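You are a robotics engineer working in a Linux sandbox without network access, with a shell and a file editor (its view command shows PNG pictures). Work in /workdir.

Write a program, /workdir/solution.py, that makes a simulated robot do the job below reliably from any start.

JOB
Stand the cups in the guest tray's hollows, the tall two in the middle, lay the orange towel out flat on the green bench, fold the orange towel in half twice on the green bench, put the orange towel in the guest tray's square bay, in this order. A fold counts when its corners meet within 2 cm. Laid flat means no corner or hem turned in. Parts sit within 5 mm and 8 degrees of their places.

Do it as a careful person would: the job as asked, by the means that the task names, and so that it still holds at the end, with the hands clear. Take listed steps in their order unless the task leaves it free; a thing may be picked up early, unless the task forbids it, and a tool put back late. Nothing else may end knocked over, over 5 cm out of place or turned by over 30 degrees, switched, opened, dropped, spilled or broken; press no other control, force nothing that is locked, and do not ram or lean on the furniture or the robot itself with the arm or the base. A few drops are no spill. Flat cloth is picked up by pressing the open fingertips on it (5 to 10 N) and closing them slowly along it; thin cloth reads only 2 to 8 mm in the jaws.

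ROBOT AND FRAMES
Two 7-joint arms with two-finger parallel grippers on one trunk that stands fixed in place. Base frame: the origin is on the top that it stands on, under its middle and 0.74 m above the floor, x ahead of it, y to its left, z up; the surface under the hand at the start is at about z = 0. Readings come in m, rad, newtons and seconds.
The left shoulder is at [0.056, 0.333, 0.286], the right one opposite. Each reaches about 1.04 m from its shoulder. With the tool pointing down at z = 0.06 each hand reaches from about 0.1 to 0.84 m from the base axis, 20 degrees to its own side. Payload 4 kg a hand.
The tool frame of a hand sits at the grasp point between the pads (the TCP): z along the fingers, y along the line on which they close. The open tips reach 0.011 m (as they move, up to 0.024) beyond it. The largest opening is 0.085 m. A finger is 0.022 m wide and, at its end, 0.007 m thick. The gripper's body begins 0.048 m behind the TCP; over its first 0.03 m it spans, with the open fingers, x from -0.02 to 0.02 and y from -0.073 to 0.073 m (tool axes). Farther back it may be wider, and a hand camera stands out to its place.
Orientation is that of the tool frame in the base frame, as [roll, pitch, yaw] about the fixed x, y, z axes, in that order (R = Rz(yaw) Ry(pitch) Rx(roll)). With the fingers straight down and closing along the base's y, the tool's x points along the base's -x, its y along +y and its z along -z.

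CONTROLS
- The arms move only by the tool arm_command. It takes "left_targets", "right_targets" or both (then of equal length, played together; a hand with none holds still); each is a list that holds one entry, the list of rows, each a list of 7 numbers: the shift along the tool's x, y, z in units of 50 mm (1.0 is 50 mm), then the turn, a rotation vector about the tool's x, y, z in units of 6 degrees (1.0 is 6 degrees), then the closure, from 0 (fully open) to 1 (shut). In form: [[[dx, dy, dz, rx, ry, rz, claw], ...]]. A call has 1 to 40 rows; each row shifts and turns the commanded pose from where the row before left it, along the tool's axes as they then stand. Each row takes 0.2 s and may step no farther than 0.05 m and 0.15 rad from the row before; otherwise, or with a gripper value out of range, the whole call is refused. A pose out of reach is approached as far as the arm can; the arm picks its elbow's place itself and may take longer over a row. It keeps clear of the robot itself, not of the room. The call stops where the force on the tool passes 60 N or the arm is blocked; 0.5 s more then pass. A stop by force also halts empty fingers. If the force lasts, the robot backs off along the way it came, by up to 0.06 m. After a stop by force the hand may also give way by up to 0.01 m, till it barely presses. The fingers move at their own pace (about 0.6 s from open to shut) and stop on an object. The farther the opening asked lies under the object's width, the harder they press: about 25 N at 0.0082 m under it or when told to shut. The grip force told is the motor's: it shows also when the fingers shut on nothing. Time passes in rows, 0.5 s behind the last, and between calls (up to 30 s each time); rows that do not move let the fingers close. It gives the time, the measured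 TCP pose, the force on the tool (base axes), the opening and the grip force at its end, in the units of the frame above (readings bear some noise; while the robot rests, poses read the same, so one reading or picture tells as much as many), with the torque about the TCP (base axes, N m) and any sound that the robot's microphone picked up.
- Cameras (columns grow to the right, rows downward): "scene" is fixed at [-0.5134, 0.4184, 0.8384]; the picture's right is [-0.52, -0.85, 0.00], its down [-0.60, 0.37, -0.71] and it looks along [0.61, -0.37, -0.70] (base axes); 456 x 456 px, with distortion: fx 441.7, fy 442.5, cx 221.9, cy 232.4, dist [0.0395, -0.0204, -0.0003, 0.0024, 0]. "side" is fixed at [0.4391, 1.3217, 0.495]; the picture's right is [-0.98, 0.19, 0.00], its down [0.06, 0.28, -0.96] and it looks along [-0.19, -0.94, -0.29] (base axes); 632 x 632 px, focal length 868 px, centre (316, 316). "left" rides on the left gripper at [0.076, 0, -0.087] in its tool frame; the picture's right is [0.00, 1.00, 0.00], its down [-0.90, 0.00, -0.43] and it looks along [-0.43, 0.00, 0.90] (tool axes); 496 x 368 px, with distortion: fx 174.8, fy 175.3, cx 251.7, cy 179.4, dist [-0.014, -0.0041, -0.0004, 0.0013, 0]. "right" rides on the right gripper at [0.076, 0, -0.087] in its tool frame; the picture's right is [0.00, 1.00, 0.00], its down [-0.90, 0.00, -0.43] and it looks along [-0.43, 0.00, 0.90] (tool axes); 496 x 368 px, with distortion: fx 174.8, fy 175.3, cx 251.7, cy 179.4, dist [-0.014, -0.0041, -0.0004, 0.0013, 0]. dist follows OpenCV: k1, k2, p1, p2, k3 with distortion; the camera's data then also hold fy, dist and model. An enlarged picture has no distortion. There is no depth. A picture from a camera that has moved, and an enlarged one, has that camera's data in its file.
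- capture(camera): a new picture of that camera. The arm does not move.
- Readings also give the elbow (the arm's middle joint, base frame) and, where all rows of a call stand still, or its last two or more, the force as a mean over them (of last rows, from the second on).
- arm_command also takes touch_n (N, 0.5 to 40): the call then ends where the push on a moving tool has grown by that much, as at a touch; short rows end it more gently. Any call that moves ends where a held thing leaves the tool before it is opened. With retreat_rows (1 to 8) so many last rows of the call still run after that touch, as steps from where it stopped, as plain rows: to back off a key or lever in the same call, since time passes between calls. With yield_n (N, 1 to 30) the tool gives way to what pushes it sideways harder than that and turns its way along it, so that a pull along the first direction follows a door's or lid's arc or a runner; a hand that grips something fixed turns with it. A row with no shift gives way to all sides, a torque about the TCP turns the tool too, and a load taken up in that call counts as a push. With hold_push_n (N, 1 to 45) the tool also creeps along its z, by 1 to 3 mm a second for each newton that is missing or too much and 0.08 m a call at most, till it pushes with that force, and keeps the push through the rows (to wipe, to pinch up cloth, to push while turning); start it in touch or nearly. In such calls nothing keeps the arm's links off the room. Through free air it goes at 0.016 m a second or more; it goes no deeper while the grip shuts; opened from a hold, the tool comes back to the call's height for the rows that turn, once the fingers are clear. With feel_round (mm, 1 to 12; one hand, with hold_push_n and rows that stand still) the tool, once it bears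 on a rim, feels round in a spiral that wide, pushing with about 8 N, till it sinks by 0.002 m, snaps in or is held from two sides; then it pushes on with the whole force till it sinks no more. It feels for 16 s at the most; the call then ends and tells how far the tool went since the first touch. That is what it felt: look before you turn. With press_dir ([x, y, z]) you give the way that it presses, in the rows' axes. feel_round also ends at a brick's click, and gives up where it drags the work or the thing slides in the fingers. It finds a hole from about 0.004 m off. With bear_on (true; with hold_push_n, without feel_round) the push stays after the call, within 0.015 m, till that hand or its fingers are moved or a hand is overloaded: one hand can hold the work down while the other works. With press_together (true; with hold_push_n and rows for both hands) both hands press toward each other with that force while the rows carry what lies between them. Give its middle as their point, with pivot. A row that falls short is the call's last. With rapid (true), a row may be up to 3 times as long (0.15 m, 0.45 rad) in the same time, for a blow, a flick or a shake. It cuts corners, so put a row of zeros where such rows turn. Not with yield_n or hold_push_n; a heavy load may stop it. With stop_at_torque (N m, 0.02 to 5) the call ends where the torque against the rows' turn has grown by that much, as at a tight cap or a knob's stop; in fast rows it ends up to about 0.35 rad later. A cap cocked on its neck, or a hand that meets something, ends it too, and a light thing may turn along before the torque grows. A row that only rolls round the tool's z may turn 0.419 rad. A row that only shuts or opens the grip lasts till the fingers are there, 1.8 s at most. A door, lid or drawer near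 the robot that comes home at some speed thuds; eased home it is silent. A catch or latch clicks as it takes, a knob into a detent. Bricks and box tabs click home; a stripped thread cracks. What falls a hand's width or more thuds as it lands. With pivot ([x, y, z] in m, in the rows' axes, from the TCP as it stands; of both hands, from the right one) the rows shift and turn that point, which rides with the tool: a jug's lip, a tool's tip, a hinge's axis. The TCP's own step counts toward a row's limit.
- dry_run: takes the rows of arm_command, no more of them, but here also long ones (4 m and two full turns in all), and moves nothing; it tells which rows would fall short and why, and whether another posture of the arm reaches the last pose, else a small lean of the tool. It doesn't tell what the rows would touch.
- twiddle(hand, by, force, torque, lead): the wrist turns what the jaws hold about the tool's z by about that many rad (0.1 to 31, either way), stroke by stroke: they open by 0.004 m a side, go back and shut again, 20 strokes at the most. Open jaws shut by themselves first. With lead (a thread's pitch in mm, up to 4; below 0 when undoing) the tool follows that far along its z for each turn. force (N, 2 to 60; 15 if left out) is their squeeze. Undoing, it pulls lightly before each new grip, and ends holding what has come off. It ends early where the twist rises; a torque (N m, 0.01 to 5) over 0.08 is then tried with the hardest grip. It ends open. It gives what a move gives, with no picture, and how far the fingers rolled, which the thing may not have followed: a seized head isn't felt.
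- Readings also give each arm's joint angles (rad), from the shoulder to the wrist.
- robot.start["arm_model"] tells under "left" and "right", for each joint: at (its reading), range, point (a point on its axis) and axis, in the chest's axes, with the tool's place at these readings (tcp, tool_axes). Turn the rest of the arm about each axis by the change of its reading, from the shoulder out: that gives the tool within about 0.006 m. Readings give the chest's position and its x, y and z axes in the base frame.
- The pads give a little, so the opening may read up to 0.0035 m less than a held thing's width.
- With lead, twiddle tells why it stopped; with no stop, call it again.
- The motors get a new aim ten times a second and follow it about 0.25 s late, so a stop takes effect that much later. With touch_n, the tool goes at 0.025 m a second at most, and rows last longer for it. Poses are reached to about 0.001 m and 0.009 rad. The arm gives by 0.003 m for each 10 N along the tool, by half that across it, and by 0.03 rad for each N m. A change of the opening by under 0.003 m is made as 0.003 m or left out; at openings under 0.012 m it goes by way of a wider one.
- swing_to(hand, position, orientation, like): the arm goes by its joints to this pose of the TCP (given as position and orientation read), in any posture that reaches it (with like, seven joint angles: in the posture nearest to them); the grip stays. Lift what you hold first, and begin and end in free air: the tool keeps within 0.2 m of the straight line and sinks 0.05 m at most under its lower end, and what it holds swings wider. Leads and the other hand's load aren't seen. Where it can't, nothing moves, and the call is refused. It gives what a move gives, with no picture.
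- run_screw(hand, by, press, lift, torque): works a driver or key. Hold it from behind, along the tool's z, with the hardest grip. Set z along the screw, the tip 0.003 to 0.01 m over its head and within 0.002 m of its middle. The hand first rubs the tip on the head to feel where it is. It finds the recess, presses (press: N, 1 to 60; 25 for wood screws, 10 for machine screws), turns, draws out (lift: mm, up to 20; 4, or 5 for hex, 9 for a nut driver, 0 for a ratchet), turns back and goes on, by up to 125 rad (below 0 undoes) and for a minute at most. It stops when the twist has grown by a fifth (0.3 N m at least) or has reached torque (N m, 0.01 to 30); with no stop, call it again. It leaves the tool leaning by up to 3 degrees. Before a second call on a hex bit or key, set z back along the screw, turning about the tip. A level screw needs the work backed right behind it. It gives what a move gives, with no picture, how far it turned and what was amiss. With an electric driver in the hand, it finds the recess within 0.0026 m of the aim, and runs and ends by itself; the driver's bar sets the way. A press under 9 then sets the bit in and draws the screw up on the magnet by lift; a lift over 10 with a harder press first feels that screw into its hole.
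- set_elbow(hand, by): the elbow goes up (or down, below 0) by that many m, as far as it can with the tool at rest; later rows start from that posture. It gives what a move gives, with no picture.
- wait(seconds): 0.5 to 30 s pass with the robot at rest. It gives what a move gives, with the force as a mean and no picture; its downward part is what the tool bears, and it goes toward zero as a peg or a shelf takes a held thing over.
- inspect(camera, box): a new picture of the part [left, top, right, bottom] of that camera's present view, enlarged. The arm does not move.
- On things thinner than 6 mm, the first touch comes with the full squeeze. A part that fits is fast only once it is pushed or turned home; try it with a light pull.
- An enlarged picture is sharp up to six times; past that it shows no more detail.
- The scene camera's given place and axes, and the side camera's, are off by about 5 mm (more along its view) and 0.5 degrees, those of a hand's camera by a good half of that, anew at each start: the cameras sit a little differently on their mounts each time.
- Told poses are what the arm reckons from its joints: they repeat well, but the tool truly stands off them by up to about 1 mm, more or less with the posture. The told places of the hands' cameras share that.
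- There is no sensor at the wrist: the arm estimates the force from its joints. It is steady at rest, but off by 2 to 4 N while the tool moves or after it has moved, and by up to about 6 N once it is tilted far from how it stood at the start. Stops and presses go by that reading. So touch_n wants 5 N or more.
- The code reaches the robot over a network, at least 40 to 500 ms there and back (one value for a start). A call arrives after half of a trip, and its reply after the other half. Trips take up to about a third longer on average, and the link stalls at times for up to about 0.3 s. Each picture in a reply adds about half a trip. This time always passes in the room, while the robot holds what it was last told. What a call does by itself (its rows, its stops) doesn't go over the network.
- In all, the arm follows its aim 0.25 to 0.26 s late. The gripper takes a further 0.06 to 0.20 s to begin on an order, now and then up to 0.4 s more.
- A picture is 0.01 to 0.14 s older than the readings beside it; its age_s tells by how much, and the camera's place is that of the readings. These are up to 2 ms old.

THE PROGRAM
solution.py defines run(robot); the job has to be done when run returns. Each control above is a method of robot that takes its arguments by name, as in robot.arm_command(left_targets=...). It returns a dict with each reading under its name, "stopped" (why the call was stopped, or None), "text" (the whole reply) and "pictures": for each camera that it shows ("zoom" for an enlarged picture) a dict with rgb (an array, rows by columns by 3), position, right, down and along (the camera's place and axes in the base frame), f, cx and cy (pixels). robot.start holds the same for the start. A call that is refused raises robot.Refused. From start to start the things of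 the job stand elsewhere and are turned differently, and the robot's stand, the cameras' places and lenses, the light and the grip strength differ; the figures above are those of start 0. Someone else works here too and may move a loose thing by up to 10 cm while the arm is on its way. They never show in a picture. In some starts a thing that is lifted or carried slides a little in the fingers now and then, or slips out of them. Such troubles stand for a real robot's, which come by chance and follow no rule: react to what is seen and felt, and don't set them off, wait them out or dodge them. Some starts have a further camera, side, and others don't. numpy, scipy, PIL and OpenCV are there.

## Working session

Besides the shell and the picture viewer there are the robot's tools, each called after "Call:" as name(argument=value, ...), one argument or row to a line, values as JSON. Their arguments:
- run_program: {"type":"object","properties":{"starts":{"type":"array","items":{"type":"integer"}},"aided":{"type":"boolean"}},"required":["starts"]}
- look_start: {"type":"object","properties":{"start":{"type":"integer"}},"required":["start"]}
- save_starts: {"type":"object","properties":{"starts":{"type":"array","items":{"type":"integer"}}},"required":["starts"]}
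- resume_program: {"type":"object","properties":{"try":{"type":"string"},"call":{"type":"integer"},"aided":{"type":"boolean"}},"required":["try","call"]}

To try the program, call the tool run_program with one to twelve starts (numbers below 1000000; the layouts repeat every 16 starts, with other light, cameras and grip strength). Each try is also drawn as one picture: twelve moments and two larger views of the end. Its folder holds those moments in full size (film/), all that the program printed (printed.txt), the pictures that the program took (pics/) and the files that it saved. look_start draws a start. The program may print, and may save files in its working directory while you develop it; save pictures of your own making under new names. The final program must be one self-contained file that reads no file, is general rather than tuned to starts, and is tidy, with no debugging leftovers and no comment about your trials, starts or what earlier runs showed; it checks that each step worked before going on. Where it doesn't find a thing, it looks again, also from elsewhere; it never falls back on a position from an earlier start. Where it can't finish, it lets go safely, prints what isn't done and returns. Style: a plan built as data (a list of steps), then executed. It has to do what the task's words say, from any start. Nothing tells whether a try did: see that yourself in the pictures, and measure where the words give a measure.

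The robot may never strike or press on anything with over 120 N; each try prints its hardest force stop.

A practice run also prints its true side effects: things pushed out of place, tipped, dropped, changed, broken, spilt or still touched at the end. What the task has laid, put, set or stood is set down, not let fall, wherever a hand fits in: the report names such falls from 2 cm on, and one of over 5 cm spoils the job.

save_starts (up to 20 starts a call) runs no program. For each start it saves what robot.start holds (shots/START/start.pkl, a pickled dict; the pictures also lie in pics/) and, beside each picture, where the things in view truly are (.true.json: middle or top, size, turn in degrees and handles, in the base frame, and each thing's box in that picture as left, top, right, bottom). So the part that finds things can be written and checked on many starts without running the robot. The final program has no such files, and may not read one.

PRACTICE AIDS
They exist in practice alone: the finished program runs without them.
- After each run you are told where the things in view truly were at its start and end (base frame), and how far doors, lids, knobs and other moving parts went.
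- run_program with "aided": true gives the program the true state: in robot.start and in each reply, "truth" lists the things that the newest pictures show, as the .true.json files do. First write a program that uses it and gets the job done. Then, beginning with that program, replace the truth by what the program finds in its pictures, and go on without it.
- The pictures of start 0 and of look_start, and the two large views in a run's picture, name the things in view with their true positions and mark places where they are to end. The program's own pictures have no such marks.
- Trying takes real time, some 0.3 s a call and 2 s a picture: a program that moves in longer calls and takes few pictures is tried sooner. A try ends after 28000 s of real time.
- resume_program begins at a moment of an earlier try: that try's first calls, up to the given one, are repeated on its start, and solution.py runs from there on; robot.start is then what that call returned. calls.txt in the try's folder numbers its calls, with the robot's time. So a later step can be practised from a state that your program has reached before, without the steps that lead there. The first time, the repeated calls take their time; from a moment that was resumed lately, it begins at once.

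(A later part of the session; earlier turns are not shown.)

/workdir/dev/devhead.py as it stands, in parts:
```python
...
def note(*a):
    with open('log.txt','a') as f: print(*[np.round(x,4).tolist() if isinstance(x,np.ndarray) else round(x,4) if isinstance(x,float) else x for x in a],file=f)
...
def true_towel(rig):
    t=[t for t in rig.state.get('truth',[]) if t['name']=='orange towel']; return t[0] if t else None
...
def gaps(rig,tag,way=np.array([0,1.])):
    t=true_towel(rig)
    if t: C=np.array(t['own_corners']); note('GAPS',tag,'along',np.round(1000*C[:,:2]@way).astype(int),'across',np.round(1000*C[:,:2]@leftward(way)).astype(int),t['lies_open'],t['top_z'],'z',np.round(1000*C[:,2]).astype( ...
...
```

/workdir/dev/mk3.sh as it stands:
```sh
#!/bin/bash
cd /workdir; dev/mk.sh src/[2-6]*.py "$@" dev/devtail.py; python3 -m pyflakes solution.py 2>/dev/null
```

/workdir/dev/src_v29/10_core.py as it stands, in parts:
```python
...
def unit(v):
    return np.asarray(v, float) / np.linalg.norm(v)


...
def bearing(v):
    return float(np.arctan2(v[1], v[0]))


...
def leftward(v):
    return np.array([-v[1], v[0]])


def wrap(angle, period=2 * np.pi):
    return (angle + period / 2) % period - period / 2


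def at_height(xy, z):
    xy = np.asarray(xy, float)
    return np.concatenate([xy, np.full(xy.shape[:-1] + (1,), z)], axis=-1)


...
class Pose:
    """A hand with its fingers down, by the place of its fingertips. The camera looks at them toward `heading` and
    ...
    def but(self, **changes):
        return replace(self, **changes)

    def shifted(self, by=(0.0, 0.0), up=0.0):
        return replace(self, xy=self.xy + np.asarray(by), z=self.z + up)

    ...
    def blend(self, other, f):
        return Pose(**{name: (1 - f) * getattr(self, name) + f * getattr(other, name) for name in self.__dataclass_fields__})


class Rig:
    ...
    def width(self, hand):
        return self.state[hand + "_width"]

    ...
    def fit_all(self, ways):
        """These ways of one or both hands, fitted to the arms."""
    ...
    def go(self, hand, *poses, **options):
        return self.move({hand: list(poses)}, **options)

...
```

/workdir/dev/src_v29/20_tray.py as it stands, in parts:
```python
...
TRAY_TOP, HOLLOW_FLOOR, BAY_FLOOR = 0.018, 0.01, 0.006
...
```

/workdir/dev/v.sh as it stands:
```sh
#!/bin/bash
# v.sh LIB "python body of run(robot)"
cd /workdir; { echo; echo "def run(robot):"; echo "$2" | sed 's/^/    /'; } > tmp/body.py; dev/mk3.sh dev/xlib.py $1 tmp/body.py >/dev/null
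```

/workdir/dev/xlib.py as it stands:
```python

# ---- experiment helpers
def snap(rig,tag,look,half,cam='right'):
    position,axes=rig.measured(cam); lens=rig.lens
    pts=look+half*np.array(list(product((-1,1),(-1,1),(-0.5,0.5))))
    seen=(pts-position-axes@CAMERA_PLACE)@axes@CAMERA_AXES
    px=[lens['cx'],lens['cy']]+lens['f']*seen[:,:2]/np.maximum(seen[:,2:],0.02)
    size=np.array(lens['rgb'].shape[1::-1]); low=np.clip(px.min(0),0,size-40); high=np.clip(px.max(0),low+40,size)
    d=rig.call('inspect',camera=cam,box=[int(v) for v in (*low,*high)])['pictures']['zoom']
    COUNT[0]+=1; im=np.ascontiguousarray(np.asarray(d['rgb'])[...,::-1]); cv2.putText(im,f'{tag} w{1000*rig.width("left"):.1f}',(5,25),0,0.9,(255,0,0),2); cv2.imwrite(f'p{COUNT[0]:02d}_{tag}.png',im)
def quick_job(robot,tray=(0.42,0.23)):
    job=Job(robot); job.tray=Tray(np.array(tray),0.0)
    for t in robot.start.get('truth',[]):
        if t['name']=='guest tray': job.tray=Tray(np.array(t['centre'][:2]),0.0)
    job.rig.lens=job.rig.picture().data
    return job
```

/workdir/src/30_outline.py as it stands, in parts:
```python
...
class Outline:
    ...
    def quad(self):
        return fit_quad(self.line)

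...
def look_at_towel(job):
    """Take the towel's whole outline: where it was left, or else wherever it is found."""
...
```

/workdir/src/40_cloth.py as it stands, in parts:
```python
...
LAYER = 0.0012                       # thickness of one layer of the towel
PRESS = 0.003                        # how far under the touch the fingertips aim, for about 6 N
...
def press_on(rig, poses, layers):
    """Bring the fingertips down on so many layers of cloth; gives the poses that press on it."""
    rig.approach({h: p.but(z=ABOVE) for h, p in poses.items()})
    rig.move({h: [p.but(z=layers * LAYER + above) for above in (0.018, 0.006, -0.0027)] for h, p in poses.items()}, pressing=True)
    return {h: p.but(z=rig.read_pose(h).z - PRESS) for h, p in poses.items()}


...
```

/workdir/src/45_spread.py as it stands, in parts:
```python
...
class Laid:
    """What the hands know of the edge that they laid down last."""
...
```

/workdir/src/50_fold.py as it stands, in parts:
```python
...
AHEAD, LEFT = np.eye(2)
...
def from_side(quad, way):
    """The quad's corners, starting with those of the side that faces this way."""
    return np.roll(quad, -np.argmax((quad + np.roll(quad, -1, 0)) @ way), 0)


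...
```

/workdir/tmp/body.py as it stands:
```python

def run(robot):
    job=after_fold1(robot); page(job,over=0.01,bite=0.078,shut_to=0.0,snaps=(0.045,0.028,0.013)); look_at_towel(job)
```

```bash
cd /workdir && cat dev/f1err.py dev/sum10.py; python3 dev/f1err.py 030; for r in 022 025 026 027 028 029; do echo == $r; python3 dev/sum10.py $r | cut -c1-220; done
```

```text
import sys,re,ast,glob,numpy as np
for run in sys.argv[1:]:
  for d in sorted(glob.glob(f'/workdir/runs/{run}_start*'),key=lambda d:int(d.split('start')[1])):
    L=[l for l in open(d+'/log.txt') if l.startswith(('TOWEL','  t'))]; C=lambda l:np.array(ast.literal_eval(re.search(r'\[\[.*\]\]',l)[0]))*1e3
    i=next((i for i,l in enumerate(L) if l.startswith('TOWEL fold1')),None)
    if i is None: continue
    j=max(k for k in range(i) if L[k].startswith('TOWEL pinched')); s=max(k for k in range(j) if L[k].startswith('TOWEL s'))
    F,P,S=C(L[i]),C(L[j]),C(L[s]); G=np.array([ast.literal_eval(x) for x in re.findall(r'\| \w (\[.*?\])',L[j-1])])*1e3
    way=-1 if F[:,0].mean()>S[:,0].mean()-20 and F[:,0].mean()>430 else 1
    out=[]
    for side in (1,-1):
        idx=[k for k in range(4) if side*(S[k,1]-S[:,1].mean())>0]; lead,trail=sorted(idx,key=lambda k:-way*S[k,0])
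        g=G[0 if side>0 else 1]
        # lead half ends up on top; + means it is the longer one
        out.append(f"{'L' if side>0 else 'R'} len {np.linalg.norm(S[lead]-S[trail]):.0f} aim {way*(g[0]-(S[lead,0]+S[trail,0])/2):+.0f} drawn {way*(S-P)[lead,0]:.0f}/{way*(P-S)[trail,0]:.0f} err {-way*(F[lead]-F[trail])[0]:+.0f},{(F[lead]-F[trail])[1]:+.0f},{(F[lead]-F[trail])[2]:+.0f}")
    sk=np.degrees(np.arctan2(*(S[np.argsort(S[:,0])[2:]].mean(0)-S[np.argsort(S[:,0])[:2]].mean(0))[1::-1]))+np.degrees(np.arctan2(*(S[np.argsort(S[:,1])[2:]].mean(0)-S[np.argsort(S[:,1])[:2]].mean(0))[:2]))
    print(run,d.split('start')[1],way,*out,f'shear {sk:.1f}',sep=' | ')
import sys,re,ast,numpy as np,glob
run=sys.argv[1]
for d in sorted(glob.glob(f'/workdir/runs/{run}_start*'),key=lambda d:int(d.split('start')[1])):
    out=[d.split('start')[1]+':']; L=open(d+'/log.txt').read().split('\n'); last=''
    for l in L:
        if l.startswith('  t'): last=l
        if l.startswith('HELD'): out.append('H'+'/'.join(str(round(1e3*x,1)) for x in ast.literal_eval(l[5:])))
        if l.startswith('AREA'):
            m=re.match(r'AREA (\S+) (\[.*?\]) (\[.*?\]) (\S+)',l); out.append(f"A{m[1][3:]}(L{min(ast.literal_eval(m[2]))*1e3:.0f},c{max(ast.literal_eval(m[3]))*1e3:.0f},{m[4]})")
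        if l.startswith(('FREE','HANGOUT','TRAY')): out.append(l.split()[0].lower())
        if l.startswith('MOVE'): out.append('cup')
        if l.startswith('EDGE'): out.append('E' if l.split()[1]=='True' else 'e')
        if l.startswith('DONE'): out.append('\n    ')
        if l.startswith('SIZE'): out.append(l[4:].replace(' ',''))
        m=re.match(r'GAPS (\S+) along (\[.*?\]) across (\[.*?\]) (\S+) (\S+) z (\[.*?\])',l)
        if m:
            C=np.array([ast.literal_eval(m[2]),ast.literal_eval(m[3]),ast.literal_eval(m[6])]).T; D=np.linalg.norm(C[:,None]-C,axis=-1)
            g=np.sort(D,axis=1)[:,1].max() if D.max()>200 else D.max(); out.append(f"{m[1]}={g:.0f}"+(f"(z{float(m[5])*1e3:.0f})" if m[1] in('1','2','bay') else ''))
        if l.startswith(('BAY','VAR')): out.append(l)
        if l.startswith('TROUBLE'): out.append('!!'+l[-28:]+'@'+last.split()[1])
        if 'Error' in l: out.append('!!!'+l[-90:])
    print(*out)
030 | 0 | 1 | L len 265 aim +2 drawn 11/20 err -2,-2,-2 | R len 271 aim +3 drawn 12/19 err -4,-8,-1 | shear -1.4
030 | 1 | 1 | L len 271 aim +2 drawn 16/18 err -11,-3,-1 | R len 267 aim +3 drawn 13/14 err -8,-5,-6 | shear -1.4
030 | 2 | -1 | L len 271 aim -1 drawn 17/17 err -6,+5,-2 | R len 269 aim +1 drawn 15/18 err -5,+2,-8 | shear -1.0
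030 | 3 | 1 | L len 269 aim +2 drawn 17/18 err -9,-2,-1 | R len 268 aim +1 drawn 17/16 err -8,-2,+0 | shear -0.7
030 | 4 | -1 | L len 271 aim -0 drawn 16/18 err -1,+2,-8 | R len 271 aim +5 drawn 12/22 err -6,-5,-13 | shear -0.4
030 | 5 | 1 | L len 267 aim +4 drawn 14/20 err -8,-5,-1 | R len 270 aim +1 drawn 16/18 err -8,-7,-1 | shear -2.2
030 | 6 | 1 | L len 265 aim -1 drawn 16/14 err -10,-6,-2 | R len 271 aim -5 drawn 21/15 err -12,-10,-6 | shear -2.6
030 | 7 | 1 | L len 266 aim +2 drawn 15/17 err -7,-3,-4 | R len 262 aim -0 drawn 13/12 err -14,-9,-3 | shear -1.8
030 | 8 | -1 | L len 270 aim -3 drawn 20/18 err +5,+6,-2 | R len 268 aim +1 drawn 14/17 err -5,-1,-1 | shear -1.6
030 | 10 | -1 | L len 268 aim -1 drawn 15/15 err -2,+6,-4 | R len 272 aim -2 drawn 19/17 err +1,+3,-12 | shear -0.9
030 | 11 | 1 | L len 272 aim -2 drawn 19/14 err -9,-7,-2 | R len 268 aim +2 drawn 14/17 err -10,-4,-2 | shear -1.7
== 022
0: A177(L20,c38,0.24) e H6.6/0.0 A19(L0,c20,0.27) e H3.1/2.0 A615(L228,c17,0.81) E H2.3/2.0 A698(L242,c10,0.92) E H2.3/2.0 A698(L230,c8,0.93) E H2.3/2.3 A725(L254,c14,0.96) e H2.3/2.3 A739(L256,c12,0.99) hangout H0.0 A74
1: A17(L43,c14,0.23) hangout H3.3 A265(L122,c44,0.36) e H3.0/3.7 A311(L45,c24,0.43) e H4.1/1.9 A572(L165,c56,0.74) E H2.2/2.2 A75(L264,c8,0.99) VAR 0.17 H2.2/2.2 laid=68 opened=21 1=18(z15) H8.9 laid=80 opened=73 2=27(z2
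2: A163(L62,c21,0.23) e H3.6/1.5 A582(L226,c4,0.75) e H2.4/1.5 A667(L234,c12,0.84) E H2.4/2.8 A759(L269,c6,0.98) VAR 0.23 H1.5/2.4 laid=85 opened=94 1=69(z19) H4.8 laid=66 opened=64
3: A184(L65,c20,0.25) e H3.6/2.4 A593(L216,c13,0.78) E H2.0/2.4 A746(L267,c6,0.98) VAR 0.11 H2.4/2.4 laid=60 opened=56 1=33(z23) H3.6 laid=73 opened=20 2=17(z21) H7.6 pinched=16 laid=13 opened=13 bay=13(z31) BAY [-0.002,
4: A181(L62,c51,0.24) e H2.4/1.9 A592(L216,c9,0.79) E H1.9/2.4 A743(L266,c5,0.98) VAR 0.17 H2.4/2.4 laid=59 opened=61 1=26(z21) H2.9 laid=68 opened=37 2=20(z21) H4.3 pinched=18 laid=17 opened=17 bay=17(z34) BAY [0.001, 0
5: A173(L43,c12,0.24) e H4.0/2.7 A521(L202,c4,0.69) e H8.8/2.3 A613(L196,c15,0.82) E H2.3/2.7 A739(L259,c6,0.99) E H2.7/2.3 A744(L262,c6,0.99) VAR 0.23 H2.3/2.3 laid=79 opened=88 1=15(z16) H8.8 laid=70 opened=33
6: A164(L62,c11,0.24) e H6.8/2.4 A6(L224,c8,0.81) E H2.4/2.4 A726(L264,c4,0.98) VAR 0.11 H2.7/2.4 laid=60 opened=32 1=21(z20) H8.0 laid=71 opened=33 2=18(z18) H3.6 pinched=24 laid=29 opened=28 bay=28(z35) BAY [0.005, 0.0
7: A189(L56,c20,0.25) e H3.6/2.4 A541(L198,c8,0.71) E H1.6/2.4 A735(L264,c9,0.96) VAR 0.17 H2.4/2.8 laid=67 opened=52 1=21(z20) H3.2 laid=71 opened=75
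8: A182(L16,c7,0.25) e H2.3/3.5 A271(L86,c23,0.38) e H3.1/2.7 A288(L118,c22,0.4) e H2.7/2.3 A56(L217,c8,0.74) e H2.0/2.3 A624(L234,c18,0.83) e H2.0/2.3 A651(L231,c13,0.87) E H2.3/2.3 A668(L239,c9,0.88) e H2.7/2.3 A693(L2
9: A164(L52,c50,0.23) e H3.6/1.3 A213(L91,c35,0.3) e H4.0/2.3 A436(L70,c36,0.57) e H2.3/2.6 A599(L210,c21,0.77) e H2.0/2.3 A66(L228,c16,0.88) e H2.3/2.0 A721(L252,c14,0.95) e H2.3/2.3 A73(L250,c15,0.97) E H2.3/2.3 A736(L
10: A171(L6,c65,0.24) e H4.0/2.0 A542(L198,c9,0.73) E H2.5/2.5 A734(L265,c5,0.98) VAR 0.17 H2.5/2.5 laid=64 opened=33 1=22(z27) H5.3 laid=65 opened=23 2=11(z24) H6.7 pinched=12 laid=14 opened=13 bay=13(z29) BAY [0.003, 0
11: A183(L38,c21,0.25) e H3.2/2.0 A506(L138,c37,0.65) e H2.3/2.0 A73(L238,c30,0.94) E H2.3/2.0 A728(L247,c22,0.94) E H2.3/2.3 A768(L272,c5,0.98) VAR 0.23 H2.3/2.3 laid=79 opened=20 1=8(z16) H2.3 laid=63 opened=26 2=27(z2
== 025
16: tray cup cup cup cup 
     A179(L22,c44,0.24) e H2.5/2.0 A661(L237,c5,0.87) E H2.5/2.0 A741(L263,c6,0.97) 
     H2.0/2.5 1=8(z12) [137,275,138,278][2,1,2,6] 
     H2.8 laid=72 2=11(z17) [138,138,136,138][3,1,3,2] 
     H3.1 2=13(z22) [134,131,142,138][2,4,2,4] H3.1 2=14(z26) [133,130,142,136][2,3,3,2] H3.6 2=14(z26) [134,129,143,134][2,2,4,1]
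17: tray cup cup cup cup 
     A168(L45,c14,0.23) hangout H3.2 A357(L29,c59,0.47) e H4.4/3.2 A318(L8,c40,0.45) e H2.3/6.8 A584(L198,c16,0.76) E H2.0/2.3 A701(L235,c12,0.92) e H2.3/2.3 A654(L226,c14,0.87) e H2.3/2.9 A743(L258,c9,0.97) 
     H2.3/2.3 1=12(z14) [279,138,283,137][4,9,8,6] 
     H2.3 laid=59 2=51(z42) [132,134,154,140][2,19,2,4] 
     H10.4 pinched=50 laid=52 bay=55(z41) [140,144,134,147][9,3,11,1] BAY [5, -8] [5, -5] 3 
    
18: tray cup cup cup cup 
     A164(L20,c27,0.23) e H4.1/2.9 A618(L221,c14,0.8) E H1.7/1.9 A739(L265,c6,0.97) 
     H2.4/2.4 1=10(z14) [276,136,276,136][1,1,3,1] 
     H6.5 laid=64 2=21(z20) [140,138,136,139][4,1,4,3] 
     H10.1 pinched=22 laid=44 bay=45(z27) [150,140,154,142][2,1,9,2] BAY [-2, -19] [0, -16] 1 
    
19: tray cup cup cup cup 
     A184(L67,c23,0.25) e H3.1/2.3 A609(L222,c7,0.79) E H2.3/2.3 A714(L249,c24,0.92) free H0.0 A756(L267,c6,0.98) 
     H2.0/2.3 1=5(z13) [280,136,275,139][2,1,6,1] 
     H9.4 laid=187 2=155(z37) [147,127,137,183][2,2,3,1]
20: tray cup cup cup cup 
     A18(L62,c46,0.24) e H2.7/2.4 A292(L4,c72,0.41) e H2.7/2.0 A568(L175,c29,0.75) e H2.0/2.0 A737(L259,c4,0.96) E H2.0/2.0 A736(L262,c6,0.96) 
     H2.0/2.0 1=15(z16) [276,138,276,135][0,5,6,2] 
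     H7.2 laid=61 2=31(z28) [140,135,138,140][0,0,5,4] 
     H2.7 2=28(z30) [129,141,138,135][4,2,5,6] H3.2 2=29(z27) [131,142,132,132][5,3,1,4] H3.2 2=30(z27) [132,137,142,126][3,4,3,3]
21: tray cup cup cup cup !!up is no longer at its place@142.4 cup 
     A175(L48,c11,0.24) hangout H2.2 A259(L126,c18,0.35) e H2.2/2.2 A319(L72,c30,0.45) e H3.3/4.8 A327(L76,c22,0.47) e H8.1/3.0 A601(L198,c16,0.78) e H3.0/3.0 A706(L240,c19,0.92) free H0.0 A721(L233,c26,0.93) free H0.0 A
22: tray cup cup cup cup 
     A169(L61,c12,0.24) e H7.3/2.4 A594(L217,c17,0.76) E H2.7/1.9 A735(L256,c8,0.96) E H1.9/2.4 A736(L261,c9,0.95) 
     H2.4/2.4 1=22(z23) [134,275,138,279][1,1,6,6] 
     H3.2 laid=71 2=18(z18) [139,139,139,140][1,5,4,3] 
     H9.2 pinched=20 laid=35 bay=34(z27) [135,137,152,144][2,2,11,3] BAY [-1, -12] [0, -13] 1 
    
23: tray cup cup cup cup 
     A184(L54,c20,0.25) e H3.2/2.4 A566(L202,c8,0.73) E H2.4/2.4 A741(L259,c11,0.97) free H0.8 A748(L259,c17,0.98) free H1.3 A751(L261,c13,0.98) E !! arm did not get to its pose@314.6 !! arm did not get to its pose@318.2
24: tray cup cup cup cup 
     A186(L14,c8,0.25) e H2.4/2.0 A667(L243,c9,0.86) E H2.4/2.4 A731(L254,c14,0.95) free H1.2 A75(L265,c11,0.98) free H2.0 !! arm did not get to its pose@328.7 A757(L270,c4,0.98) 
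     H2.4/2.0 1=13(z14) [275,137,286,136][9,5,9,2] 
     H10.4 laid=58 2=15(z24) [139,137,138,139][3,3,2,3] 
     H10.8 pinched=13 laid=12 bay=11(z25) [138,139,142,141][2,3,2,3] BAY [2, -5] [4, -8] -1 
    
25: tray cup cup cup cup !! arm did not get to its pose@167.3 cup 
     A162(L57,c44,0.23) e H3.6/0.0 A165(L69,c41,0.23) e H3.3/2.1 A246(L93,c100,0.34) e H2.4/2.7 A544(L174,c37,0.71) e H2.4/2.1 A731(L258,c11,0.95) free H2.1 A731(L252,c9,0.94) free H0.0 A751(L265,c7,0.98) 
     H2.4/2.4 1=22(z21) [138,277,137,289][6,4,14,7] 
     H3.3 laid=47 2=28(z19) [140,141,144,140][1,11,6,3] 
     H8.7 pinched=28 laid=32 bay=32(z27) [141,140,151,146][1,6,15,3] BAY [6, -8] [6, -9] 3 
    
26: tray cup cup cup cup 
     A174(L14,c68,0.24) e H4.3/2.3 A569(L202,c12,0.75) E H2.3/2.3 A735(L257,c19,0.95) free H1.7 A743(L254,c19,0.98) free H1.7 A743(L254,c18,0.98) E H2.3/2.3 A736(L253,c20,0.97) free H1.7 A754(L262,c18,0.98) free H0.0 A75
27: tray cup cup cup cup 
     A18(L48,c27,0.25) e H5.0/2.5 A575(L211,c9,0.75) E H2.5/2.2 A736(L261,c8,0.95) 
     H2.2/2.2 1=32(z14) [136,271,141,299][4,1,24,4] 
     H2.9 laid=64 2=41(z23) [134,144,160,138][1,20,2,1] 
     H8.6 pinched=44 laid=52 bay=53(z30) [132,137,169,163][2,2,31,1] BAY [1, -14] [-1, -10] -2
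== 026
19: 1=5(z13) [279,137,276,138][2,1,7,1]
== 027
19: 1=5(z13) [279,137,276,138][2,1,7,1] 0.42=8 0.56=11 0.7=11 0.84=11 1.0=8 up=6
== 028
0: VAR 0 A175(L21,c44,0.24) e H3.5/0.0 A189(L40,c51,0.27) e H2.7/0.4 A19(L34,c45,0.27) e H2.3/2.3 A564(L210,c17,0.74) e H2.3/2.3 A716(L243,c12,0.95) e H2.3/2.3 A721(L254,c10,0.95) E H2.3/2.3 A73(L260,c11,0.97) E H2.3/2.7
1: VAR 1 A17(L47,c14,0.23) hangout H2.2 A365(L121,c37,0.47) e H4.8/3.7 A466(L130,c15,0.59) e H4.1/2.2 A573(L167,c24,0.74) e H0.0/2.2 A578(L159,c35,0.75) e H0.0/2.2 A573(L171,c25,0.76) e H0.0/2.2 A575(L163,c34,0.74) e H2.
2: VAR 2 A167(L59,c69,0.23) e H2.8/1.5 A63(L217,c18,0.81) E H2.0/2.4 A759(L268,c6,0.98) E H2.0/2.4 A689(L224,c12,0.88)
3: VAR 0 A181(L65,c22,0.25) e H3.2/2.0 A563(L200,c21,0.73) E H2.0/2.8 A737(L264,c4,0.97) E H2.4/2.0 A719(L242,c9,0.94)
4: VAR 1 A18(L63,c45,0.24) e H2.9/2.4 A29(L12,c37,0.41) e H2.4/2.4 A705(L250,c6,0.93) E H2.4/2.4 A714(L260,c8,0.93) E H2.4/1.9 A71(L257,c8,0.94)
5: VAR 2 A173(L48,c13,0.24) hangout H2.3 A27(L90,c66,0.37) e H2.7/3.6 A572(L157,c50,0.75) E H2.3/2.3 A663(L193,c43,0.87) e H0.0/2.3 A659(L214,c40,0.87) e H2.3/2.1 A64(L201,c27,0.84) E H2.1/3.2 A63(L226,c9,0.83)
7: VAR 1 A188(L56,c19,0.25) e H4.0/2.0 A581(L194,c14,0.75) E H2.4/2.4 A751(L265,c6,0.98) E H2.4/2.4 A761(L268,c7,0.99)
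8: VAR 2 A182(L14,c8,0.25) e H2.3/1.6 A663(L216,c6,0.88) E H2.3/2.3 A708(L241,c24,0.95) E H2.3/2.3 A641(L207,c25,0.84)
10: VAR 1 A171(L8,c67,0.24) e H4.0/2.0 A529(L196,c11,0.7) E H2.5/2.5 A729(L263,c6,0.97) E H2.5/2.5 A731(L258,c7,0.96)
12: VAR 0 A168(L17,c21,0.23) e H5.3/2.4 A287(L71,c16,0.4) e H2.4/0.0 A323(L94,c23,0.45) e H3.3/2.0 A329(L10,c52,0.45) e H2.9/2.4 A689(L247,c8,0.89) e H2.4/2.4 A745(L266,c4,0.97) E H2.4/2.0 A72(L249,c10,0.94) E H2.0/2.4
13: VAR 1 A16(L18,c20,0.22) e H4.1/2.2 A545(L200,c41,0.72) E H2.2/2.2 A719(L256,c7,0.97) E H2.2/2.2 A735(L261,c8,0.96)
14: VAR 2 A173(L34,c19,0.24) e H2.4/1.5 A636(L226,c14,0.82) E H2.7/2.4 A751(L261,c14,0.97) E H2.4/2.1 A751(L261,c10,0.97)
== 029
0: A175(L22,c43,0.24) e H3.5/0.0 A202(L46,c41,0.28) e H2.3/3.5 A534(L176,c15,0.71) e H2.3/2.3 A732(L257,c9,0.97) free H2.0 A725(L249,c21,0.95) free H2.0 A7(L246,c75,0.9) e H2.3/2.3 A724(L250,c15,0.96)
1: A17(L43,c14,0.23) e H3.7/2.2 A557(L207,c11,0.73) e H0.4/2.2 A582(L197,c18,0.76) E H2.2/3.0 A699(L241,c14,0.9) E H2.2/2.2 A746(L259,c6,0.97) E H2.2/2.2 A72(L253,c6,0.93) E H3.0/2.2 A757(L266,c6,0.98) 
     H2.2/2.2 1=8(z16) [133,280,137,279][5,1,2,5] 
     H3.3 VAR 36r l 0.5 3.3 x=58 H1.9 VAR 50r r 0.5 1.9 x=36 1=6(z19) [280,135,280,136][1,3,7,4] H3.7 VAR 66r l 0.25 3.7 x=9 H0.0 VAR 24r r 0.25 0.0 x=9 1=9(z30) [138,263,137,232][16,4,2,2] H15.2 VAR 50light l 0.75 15.2 
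4: A18(L62,c45,0.24) e H3.2/2.4 A579(L207,c32,0.75) E H2.4/2.4 A749(L265,c6,0.99) 
     H2.4/2.4 1=9(z12) [276,136,274,138][2,1,7,2] 
     H1.9 VAR 24r l 0.5 1.9 x=40 H2.4 VAR 50light r 0.5 2.4 x=25 1=13(z13) [278,136,271,137][4,2,2,3] H4.0 VAR 36 l 0.25 4.0 x=12 H0.0 VAR 36r r 0.25 0.0 x=9 1=11(z19) [287,138,257,138][5,2,1,11] H13.2 VAR 50r l 0.75 13.
5: A173(L45,c11,0.24) e H3.2/0.0 A19(L34,c12,0.27) e H8.4/2.1 A546(L190,c9,0.72) E H2.7/2.3 A733(L261,c8,0.96) 
     H2.3/2.3 1=5(z16) [275,136,275,134][1,8,9,2] 
     H3.2 VAR 50light l 0.5 3.2 x=10 H0.0 VAR 36 r 0.5 0.0 x=16 1=16(z18) [135,264,134,259][5,1,6,6] H2.1 VAR 36r l 0.25 2.1 x=44 H1.7 VAR 50r r 0.25 1.7 x=79 1=14(z22) [137,264,133,262][3,2,4,3] H4.8 VAR 66r l 0.75 4.8 
6: A164(L62,c11,0.24) e H3.6/2.4 A573(L202,c21,0.76) E H2.4/2.0 A725(L258,c10,0.97) free H1.2 A732(L262,c6,0.98) 
     H2.4/2.0 1=6(z13) [274,135,272,135][1,2,4,1] 
     H9.5 VAR 36 l 0.5 9.5 x=50 H1.2 VAR 36r r 0.5 1.2 x=42 1=9(z12) [276,135,272,135][3,0,1,3] H4.1 VAR 50r l 0.25 4.1 x=8 H2.0 VAR 66r r 0.25 2.0 x=72 1=20(z17) [138,286,137,248][9,5,1,5] H12.8 VAR 24r l 0.75 12.8 x=67
7: A187(L56,c19,0.25) e H4.8/2.0 A557(L170,c32,0.72) E H2.4/2.4 A737(L256,c7,0.96) E H2.4/1.6 A725(L256,c10,0.95) free H2.4 A754(L265,c6,0.98) 
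     H2.0/2.4 1=13(z15) [139,279,140,278][4,9,1,2] 
     H3.2 VAR 36r l 0.5 3.2 x=26 H0.0 VAR 50r r 0.5 0.0 x=15 1=16(z17) [140,264,139,280][1,11,2,12] H0.0 VAR 66r l 0.25 0.0 x=16 H0.0 VAR 24r r 0.25 0.0 x=22 1=22(z26) [139,269,140,243][3,14,3,3] H2.8 VAR 50light l 0.75 
8: A182(L14,c8,0.25) e H2.7/6.2 A568(L194,c12,0.75) E H2.3/2.7 A731(L262,c9,0.97) 
     H2.3/2.3 1=9(z14) [136,268,133,276][1,1,1,7] 
     H3.1 VAR 50r l 0.5 3.1 x=9 H2.3 VAR 66r r 0.5 2.3 x=44 1=9(z19) [137,268,135,269][4,3,3,7] H0.0 VAR 24r l 0.25 0.0 x=8 H4.3 VAR 50light r 0.25 4.3 x=35 1=16(z16) [135,278,135,266][2,7,5,4] H4.7 VAR 36 l 0.75 4.7 x=1
11: A182(L50,c27,0.25) e H3.6/2.3 A561(L213,c15,0.73) E H2.3/2.9 A754(L268,c8,0.97) 
     H2.3/2.3 1=9(z15) [135,276,139,283][3,2,4,7] 
     H3.2 VAR 50light l 0.5 3.2 x=12 H0.0 VAR 36 r 0.5 0.0 x=9 1=9(z18) [136,263,138,268][1,0,2,3] H0.0 VAR 36r l 0.25 0.0 x=8 H1.2 VAR 50r r 0.25 1.2 x=50 1=10(z24) [139,267,138,254][15,1,3,6] H15.6 VAR 66r l 0.75 15.6 
12: A169(L22,c21,0.23) e H3.3/0.0 A205(L12,c16,0.29) e H7.7/2.4 A614(L213,c17,0.8) E H2.4/2.4 A749(L266,c8,0.99) 
     H2.4/2.4 1=8(z12) [139,274,137,279][1,0,4,7] 
     H4.4 VAR 36 l 0.5 4.4 x=30 H0.0 VAR 36r r 0.5 0.0 x=11 1=12(z16) [139,272,137,277][2,2,3,3] H4.0 VAR 50r l 0.25 4.0 x=13 H2.0 VAR 66r r 0.25 2.0 x=6 1=7(z19) [139,281,137,259][5,3,1,2] H8.8 VAR 24r l 0.75 8.8 x=6 H5
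13: A159(L0,c21,0.22) e H3.7/2.2 A596(L223,c24,0.79) E H2.2/2.2 A707(L253,c8,0.95) E H2.2/3.0 A729(L263,c6,0.97) 
     H2.2/2.2 1=31(z14) [135,273,138,292][4,1,18,5] 
     H3.3 VAR 36r l 0.5 3.3 x=32 H1.5 VAR 50r r 0.5 1.5 x=66 1=34(z22) [135,271,141,289][5,3,23,6] H4.1 VAR 66r l 0.25 4.1 x=41 H0.0 VAR 24r r 0.25 0.0 x=35 1=35(z29) [133,260,142,260][14,4,21,2] H3.7 VAR 50light l 0.75 
14: A173(L32,c18,0.24) e H2.7/2.1 A623(L224,c12,0.79) E H2.1/2.4 A729(L260,c8,0.94) e H2.4/2.4 A758(L266,c6,0.98) 
     H2.4/2.4 1=10(z15) [279,135,279,139][1,4,7,1] 
     H3.9 VAR 50r l 0.5 3.9 x=18 H2.1 VAR 66r r 0.5 2.1 x=69 1=13(z19) [140,278,134,273][4,2,3,7] H0.0 VAR 24r l 0.25 0.0 x=12 H4.5 VAR 50light r 0.25 4.5 x=13 1=9(z14) [138,284,136,266][1,8,2,5] H3.6 VAR 36 l 0.75 3.6 x
15: A174(L59,c44,0.23) e H3.2/1.9 A587(L212,c20,0.77) E H2.4/2.4 A748(L265,c10,0.97) free H1.6 A753(L264,c7,0.98) 
     H2.4/2.4 1=12(z12) [139,277,135,277][2,1,4,5] 
     H4.0 VAR 66r l 0.5 4.0 x=12 H0.0 VAR 24r r 0.5 0.0 x=12 1=12(z27) [140,251,136,266][3,2,3,6] H30.4 VAR 50light l 0.25 30.4 x=10 H0.0 VAR 36 r 0.25 0.0 x=12 1=11(z32) [139,244,138,242][12,3,3,3] H25.3 VAR 36r l 0.75 
```

```bash
cd /workdir && python3 -c "import mujoco" ; nproc; free -g | head -2; which gcc g++ cc clang; python3 -c "import numba" ; cat src/20_tray.py | head -70
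```

```text
2
               total        used        free      shared  buff/cache   available
Mem:               3           0           3           0           0           3

# ---------------------------------------------------------------- seeing the tray

TRAY_HALF = np.array([0.132, 0.122])
TRAY_SIDES = np.array([[1.0, 0], [0, 1], [-1, 0], [0, -1]])
TRAY_TOP, HOLLOW_FLOOR, BAY_FLOOR = 0.018, 0.01, 0.006
BAY, BAY_HALF = np.array([0.032, 0.0]), np.array([0.09, 0.11])
HOLLOWS = ((-0.094, -0.027, 0.0175), (-0.094, 0.027, 0.0175), (-0.094, -0.088, 0.0225), (-0.094, 0.088, 0.0225))  # x, y, radius


@dataclass(frozen=True)
class Tray:
    """The tray, by its middle and the direction from its hollows to its bay."""
    centre: np.ndarray
    yaw: float

    @property
    def axes(self):
        return np.array([toward(self.yaw), leftward(toward(self.yaw))])

    @property
    def bay(self):
        return self.place(BAY)

    def place(self, local):
        return self.centre + np.asarray(local) @ self.axes

    def local(self, xy):
        return (xy - self.centre) @ self.axes.T

    def covers(self, xy, margin):
        return np.all(np.abs(self.local(xy)) < TRAY_HALF + margin, axis=-1)

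    def in_bay(self, xy, margin):
        return np.all(np.abs(self.local(xy) - BAY) < BAY_HALF + margin, axis=-1)

    def floor(self, xy):
        """The height at which a cup would stand at this place."""
        if min(dist(self.local(xy), hollow[:2]) for hollow in HOLLOWS) < 0.006:
            return HOLLOW_FLOOR
        return BAY_FLOOR if self.in_bay(xy, -0.01) else TRAY_TOP if self.covers(xy, 0.0) else 0.0


def spot_tray(picture, centre):
    """The wooden rectangle of the tray's size on the green bench, roughly; or None."""
    view = TopView(picture, centre, 0.48, TRAY_TOP, 0.004)
    wood = view.seen & (view.red > 0.2) & (view.red < 0.46) & (view.yellow > 0.1)
    offsets, best = view.cell * (np.stack(np.indices((101, 101)), axis=-1) - 50), (0.55, None)
    for yaw in np.radians(range(0, 180, 3)):
        covers = Tray(np.zeros(2), yaw).covers
        rim, round_it = covers(offsets, 0) & ~covers(offsets, -0.016), covers(offsets, 0.02) & ~covers(offsets, 0.004)
        score = cv2.filter2D(np.float32(wood), -1, np.float32(rim / rim.sum() - round_it / round_it.sum()), borderType=cv2.BORDER_CONSTANT)
        if score.max() > best[0]:
            best = score.max(), Tray(view.grid.reshape(-1, 2)[score.argmax()], yaw)
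    return best[1]


def tray_border(picture, tray, search):
    """Where wood meets bench near the tray's sides in an enlarged picture, as rows of column, row, height and side."""
    rows, out = [], np.arange(-search - 0.004, search + 0.004, 0.0004)
    for side, (outward, half) in enumerate(zip(TRAY_SIDES, np.tile(TRAY_HALF, 2))):
        z = 0.0 if tray.local(picture.position[:2]) @ outward > half else TRAY_TOP
        along = np.linspace(-0.108, 0.108, 37)[:, None, None] * leftward(outward)
        points = at_height(tray.place(along + (half + out)[:, None] * outward), z)
        rgb, seen = picture.sample(points)
        red, yellow = (ndimage.gaussian_filter1d(tint(rgb), 2) for tint in (redness, yellowness))
        fall = np.maximum(-np.gradient(red + yellow, axis=1), 1e-6)
        likely = (red[:, :-18] - red[:, 18:] > 0.24) & (yellow[:, :-18] - yellow[:, 18:] > 0.1) & seen[:, :-18] & seen[:, 18:]
        for i in np.flatnonzero(likely.sum(axis=1) > 4):
            k = 9 + np.argmax(fall[i, 9:-9] * likely[i])which: no gcc in (/usr/local/sbin:/usr/local/bin:/usr/sbin:/usr/bin:/sbin:/bin)
which: no g++ in (/usr/local/sbin:/usr/local/bin:/usr/sbin:/usr/bin:/sbin:/bin)
which: no cc in (/usr/local/sbin:/usr/local/bin:/usr/sbin:/usr/bin:/sbin:/bin)
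which: no clang in (/usr/local/sbin:/usr/local/bin:/usr/sbin:/usr/bin:/sbin:/bin)
Traceback (most recent call last):
  File "<string>", line 1, in <module>
    import numba
ModuleNotFoundError: No module named 'numba'
```

```bash
cd /workdir && cp -r src dev/src_v30 && head -20 src/22_cups.py && cat > dev/x6.py <<'EOF'

def own(rig,tag,z=None,half=0.05,hand='left'):
    p=rig.pose[hand]; snap(rig,tag,at_height(p.xy,p.z+0.005 if z is None else z),half,hand)
def after_fold1(robot):
    job=quick_job(robot); job.folds=1; job.towel_left=(job.work,0.18); look_at_towel(job)
    C=np.array(true_towel(job.rig)['own_corners']); job.laid=Laid(job.work,np.sign(job.towel.centre[0]-C[:,0].mean()),False); return job
def wide_pinch(rig,h,grip,stay,layers,closing=0.0045):
    start=press_on(rig,{h:grip},layers)[h]; shut=start.shifted(stay*start.opening/2).but(opening=0.0)
    rig.go(h,*[start.blend(shut,f) for f in np.linspace(0,1,round(start.opening/closing)+1)],shut,shut.shifted(up=PRESS),shut.shifted(up=2*PRESS))
    note('HELD',[rig.width(h)])
def rolled_open(p,opening,way):
    """the lower finger stays"""
    g=(opening-0.005)/2; r=abs(p.roll)
    return p.shifted(-way*g*np.cos(r),g*np.sin(r)).but(opening=opening)
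def page2(job,over=0.012,wide=0.068,roll=55,short=0.0,zend=0.015,peak=0.04,gape=0.035,back=0.05,rise=0.01,snaps=True):
    rig,h=job.rig,'right'; a,b,c,d=from_side(job.towel.quad,LEFT); inward,outward=leftward(unit(b-a)),leftward(unit(c-d))
    grip=Pose((a+b)/2+inward*(over+wide/2),0.0,bearing(inward)+np.pi/2,wide)
    start=grip.shifted(inward*wide/2).but(z=0.012,opening=0.0)
    end=Pose((c+d)/2-outward*(over+wide+short),zend,grip.heading+wrap(bearing(outward)-bearing(inward)),0.0,roll=np.radians(roll))
    arc=[start.blend(end,(1-np.cos(t))/2).shifted(up=peak*np.sin(t)) for t in np.linspace(0,np.pi,17)]
    op=rolled_open(end,gape,outward); rel=[rolled_open(end,(gape+0.005)/2,outward),op,op]; out=[op.shifted(outward*back,rise),op.shifted(outward*(back+0.03),rise+0.03),op.shifted(outward*(back+0.03)).but(z=0.12,roll=0.0)]
    way=rig.fit_all({h:[grip]+arc+rel+out})[h]; note('WAY',way[0],way[17])
    wide_pinch(rig,h,way[0],inward,2)
    rig.go(h,*way[1:10],step=0.02); gaps(rig,'up'); snaps and own(rig,'up',hand=h)
    rig.go(h,*way[10:18],step=0.02); gaps(rig,'laid'); snaps and own(rig,'laid',half=0.07,hand=h)
    rig.go(h,*way[18:21],step=0.02); gaps(rig,'open'); snaps and own(rig,'open',half=0.07,hand=h)
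    rig.go(h,way[21],step=0.01); gaps(rig,'back'); snaps and snap(rig,'back',at_height(end.xy+0.03*outward,0.01),0.08,h)
    rig.go(h,*way[22:],step=0.03); gaps(rig,'free')
    job.folds=2; job.towel_left=(a+b+3*c+3*d)/8,0.14
def carry2(job,across=0,wide=0.075,shift=(0,0),snaps=True,depth=0.0012):
    rig,h=job.rig,'left'; a,b,c,d=from_side(job.towel.quad,LEFT); side=bearing(a-b+d-c); shift=np.array(shift)
    grip=Pose(job.towel.quad.mean(0)+shift,0.0,side+across*np.pi/2,wide); top=BAY_FLOOR+4*LAYER
    end=Pose(job.tray.bay+shift,top+0.004,grip.heading+wrap(job.tray.yaw-side,np.pi/2),0.0)
    fits=[(cost+(np.cos(w[0].heading)>0.7),w) for cost,w in rig.fits(h,[grip,grip.but(z=0.07,opening=0.0),end.but(z=0.07),end])]; way=min(fits,key=lambda f:f[0])[1]
    wide_pinch(rig,h,way[0],np.zeros(2),4)
    rig.go(h,way[1],step=0.015); gaps(rig,'pinched'); snaps and own(rig,'packet',half=0.06)
    rig.go(h,way[2],step=0.03); rig.go(h,way[3],step=0.015); gaps(rig,'laid')
    shut=way[3].but(z=top-depth); apart=shut.but(opening=wide)
    rig.go(h,*[shut.blend(apart,f) for f in np.linspace(0,1,15)],apart,*[apart.shifted(up=u) for u in (0.002,0.02,0.1)]); job.towel_left=job.tray.bay,0.14
    snaps and own(rig,'put',0.01,half=0.09)
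EOF
dev/v.sh dev/x6.py "job=after_fold1(robot); page2(job); look_at_towel(job); carry2(job); look_at_towel(job)"
```

```text
# ---------------------------------------------------------------- seeing the cups

@dataclass(frozen=True)
class Kind:
    name: str
    radius: float
    height: float
    lip: float                       # height of the bright line of its rim
    hold: float                      # height over the cup's foot of the lowest point of the fingers that hold it


TALL, LOW = Kind("tall", 0.018, 0.05, 0.0494, 0.018), Kind("low", 0.024, 0.028, 0.026, 0.012)


@dataclass(frozen=True, eq=False)
class Cup:
    """An upright cup, by the middle of its foot."""
    kind: Kind
    xy: np.ndarray
```

Call:
resume_program(
  try="030_start1",
  call=39,
  aided=true,
)

```text
start 1: the program ran to its end; ended at 210 s after 30 calls; force stops 0; side effects: none; picture: runs/034_start1/film.png
truly, at the start (base frame, m): low tasting cup middle [0.133, 0.248, 0.014], turned -149.0 degrees; tall aroma cup middle [0.181, -0.034, 0.025], turned 55.0 degrees; tall aroma cup middle [0.242, 0.065, 0.025], turned -85.0 degrees; low tasting cup middle [0.092, 0.129, 0.014], turned 173.0 degrees; orange towel middle [0.336, -0.192, 0.019], its own corners [[0.345, -0.106, 0.002], [0.309, -0.172, 0.001], [0.254, -0.239, 0.002], [0.456, -0.179, 0.016]], 23% lying open; green bench top [0.345, -0.195, 0.0], turned -90.0 degrees; guest tray's square bay top [0.452, 0.23, 0.006], turned -90.0 degrees; guest tray middle [0.42, 0.23, 0.009], turned -90.0 degrees; red tape gun middle [0.254, 0.552, 0.029], turned 5.0 degrees
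truly, at the end (base frame, m): low tasting cup middle [0.133, 0.248, 0.014], turned -149.0 degrees; tall aroma cup middle [0.181, -0.034, 0.025], turned 55.0 degrees; tall aroma cup middle [0.241, 0.067, 0.025], turned -84.0 degrees; low tasting cup middle [0.092, 0.129, 0.014], turned 173.0 degrees; orange towel middle [0.453, 0.234, 0.016], its own corners [[0.391, 0.227, 0.044], [0.392, 0.166, 0.012], [0.398, 0.157, 0.007], [0.396, 0.243, 0.031]], 23% lying open; green bench top [0.345, -0.195, 0.0], turned -90.0 degrees; guest tray's square bay top [0.452, 0.23, 0.006], turned -90.0 degrees; folded teal t-shirt middle [0.33, -0.61, 0.031], turned -89.0 degrees; folded teal t-shirt middle [0.34, -0.606, 0.01], turned -91.0 degrees; guest tray middle [0.42, 0.23, 0.009], turned -90.0 degrees; teal t-shirt middle [0.629, -0.624, 0.032], its own corners (two of the hem, then the upper outer ends) [[0.611, -0.685, 0.007], [0.605, -0.625, 0.006], [0.609, -0.542, 0.006], [0.662, -0.693, 0.006]], the middle of its top edge [0.649, -0.57, 0.011], 22% lying open; bamboo basket middle [0.62, -0.63, 0.03], turned -90.0 degrees
```

```bash
cd /workdir && python3 dev/rs.py 3 520 034; grep -v "^  t" runs/034_start1/log.txt | cut -c1-250
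```

```text
034_start1 1=11(z16) H4.8 up=21(z80) laid=95(z36) open=95(z35) back=92(z38) free=92(z38) 2=92(z38) [6,-8,6 91,6,9 84,-3,19] H8.5 pinched=109(z116) laid=90(z61) bay=89(z45) [9,-6,5 86,-2,24 70,-7,37] BAY [5, -2] [1, 4] 5
TOWEL fold1 [[0.371, 0.061, 0.002], [0.37, -0.211, 0.007], [0.378, -0.216, 0.001], [0.382, 0.058, 0.001]] 0.5 0.016
GAPS 1 along [61, -211, -216, 58] across [-371, -370, -378, -382] 0.5 0.016 z [2, 7, 1, 1]
SIZE [279, 138, 274, 141] [5, 1, 2, 4]
WAY Pose(xy=array([0.43815009, 0.01366861]), z=0.0, heading=-3.178794062661551, opening=0.068, lean=np.float64(0.0), roll=-0.0) Pose(xy=array([ 0.44011495, -0.13701042]), z=np.float64(0.015000000000000005), heading=np.float64(-3.1412392941989786), op
HELD [0.0048]
GAPS up along [-63, -207, -213, -69] across [-372, -368, -377, -386] 0.29 0.08 z [48, 7, 1, 33]
GAPS laid along [-123, -207, -213, -119] across [-372, -369, -377, -385] 0.24 0.036 z [16, 7, 1, 10]
GAPS open along [-124, -207, -213, -119] across [-371, -369, -377, -383] 0.25 0.035 z [13, 7, 1, 10]
GAPS back along [-129, -207, -213, -122] across [-374, -369, -377, -383] 0.25 0.038 z [20, 7, 1, 10]
GAPS free along [-129, -207, -213, -122] across [-374, -369, -377, -383] 0.25 0.038 z [20, 7, 1, 10]
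TOWEL fold2 [[0.374, -0.129, 0.02], [0.369, -0.207, 0.007], [0.377, -0.213, 0.001], [0.383, -0.122, 0.01]] 0.25 0.038
GAPS 2 along [-129, -207, -213, -122] across [-374, -369, -377, -383] 0.25 0.038 z [20, 7, 1, 10]
SIZE [135, 139, 138, 139] [6, 1, 5, 7]
HELD [0.0085]
GAPS pinched along [-154, -196, -191, -135] across [-375, -406, -399, -388] 0.11 0.116 z [102, 37, 2, 91]
GAPS laid along [216, 169, 154, 236] across [-388, -414, -413, -396] 0.17 0.061 z [53, 12, 7, 41]
TOWEL bay [[0.391, 0.227, 0.044], [0.392, 0.166, 0.012], [0.398, 0.157, 0.007], [0.396, 0.243, 0.031]] 0.23 0.045
GAPS bay along [227, 166, 157, 243] across [-391, -392, -398, -396] 0.23 0.045 z [44, 12, 7, 31]
SIZE [144, 125, 135, 122] [6, 4, 1, 6]
BAY [5, -2] [1, 4] 5
```

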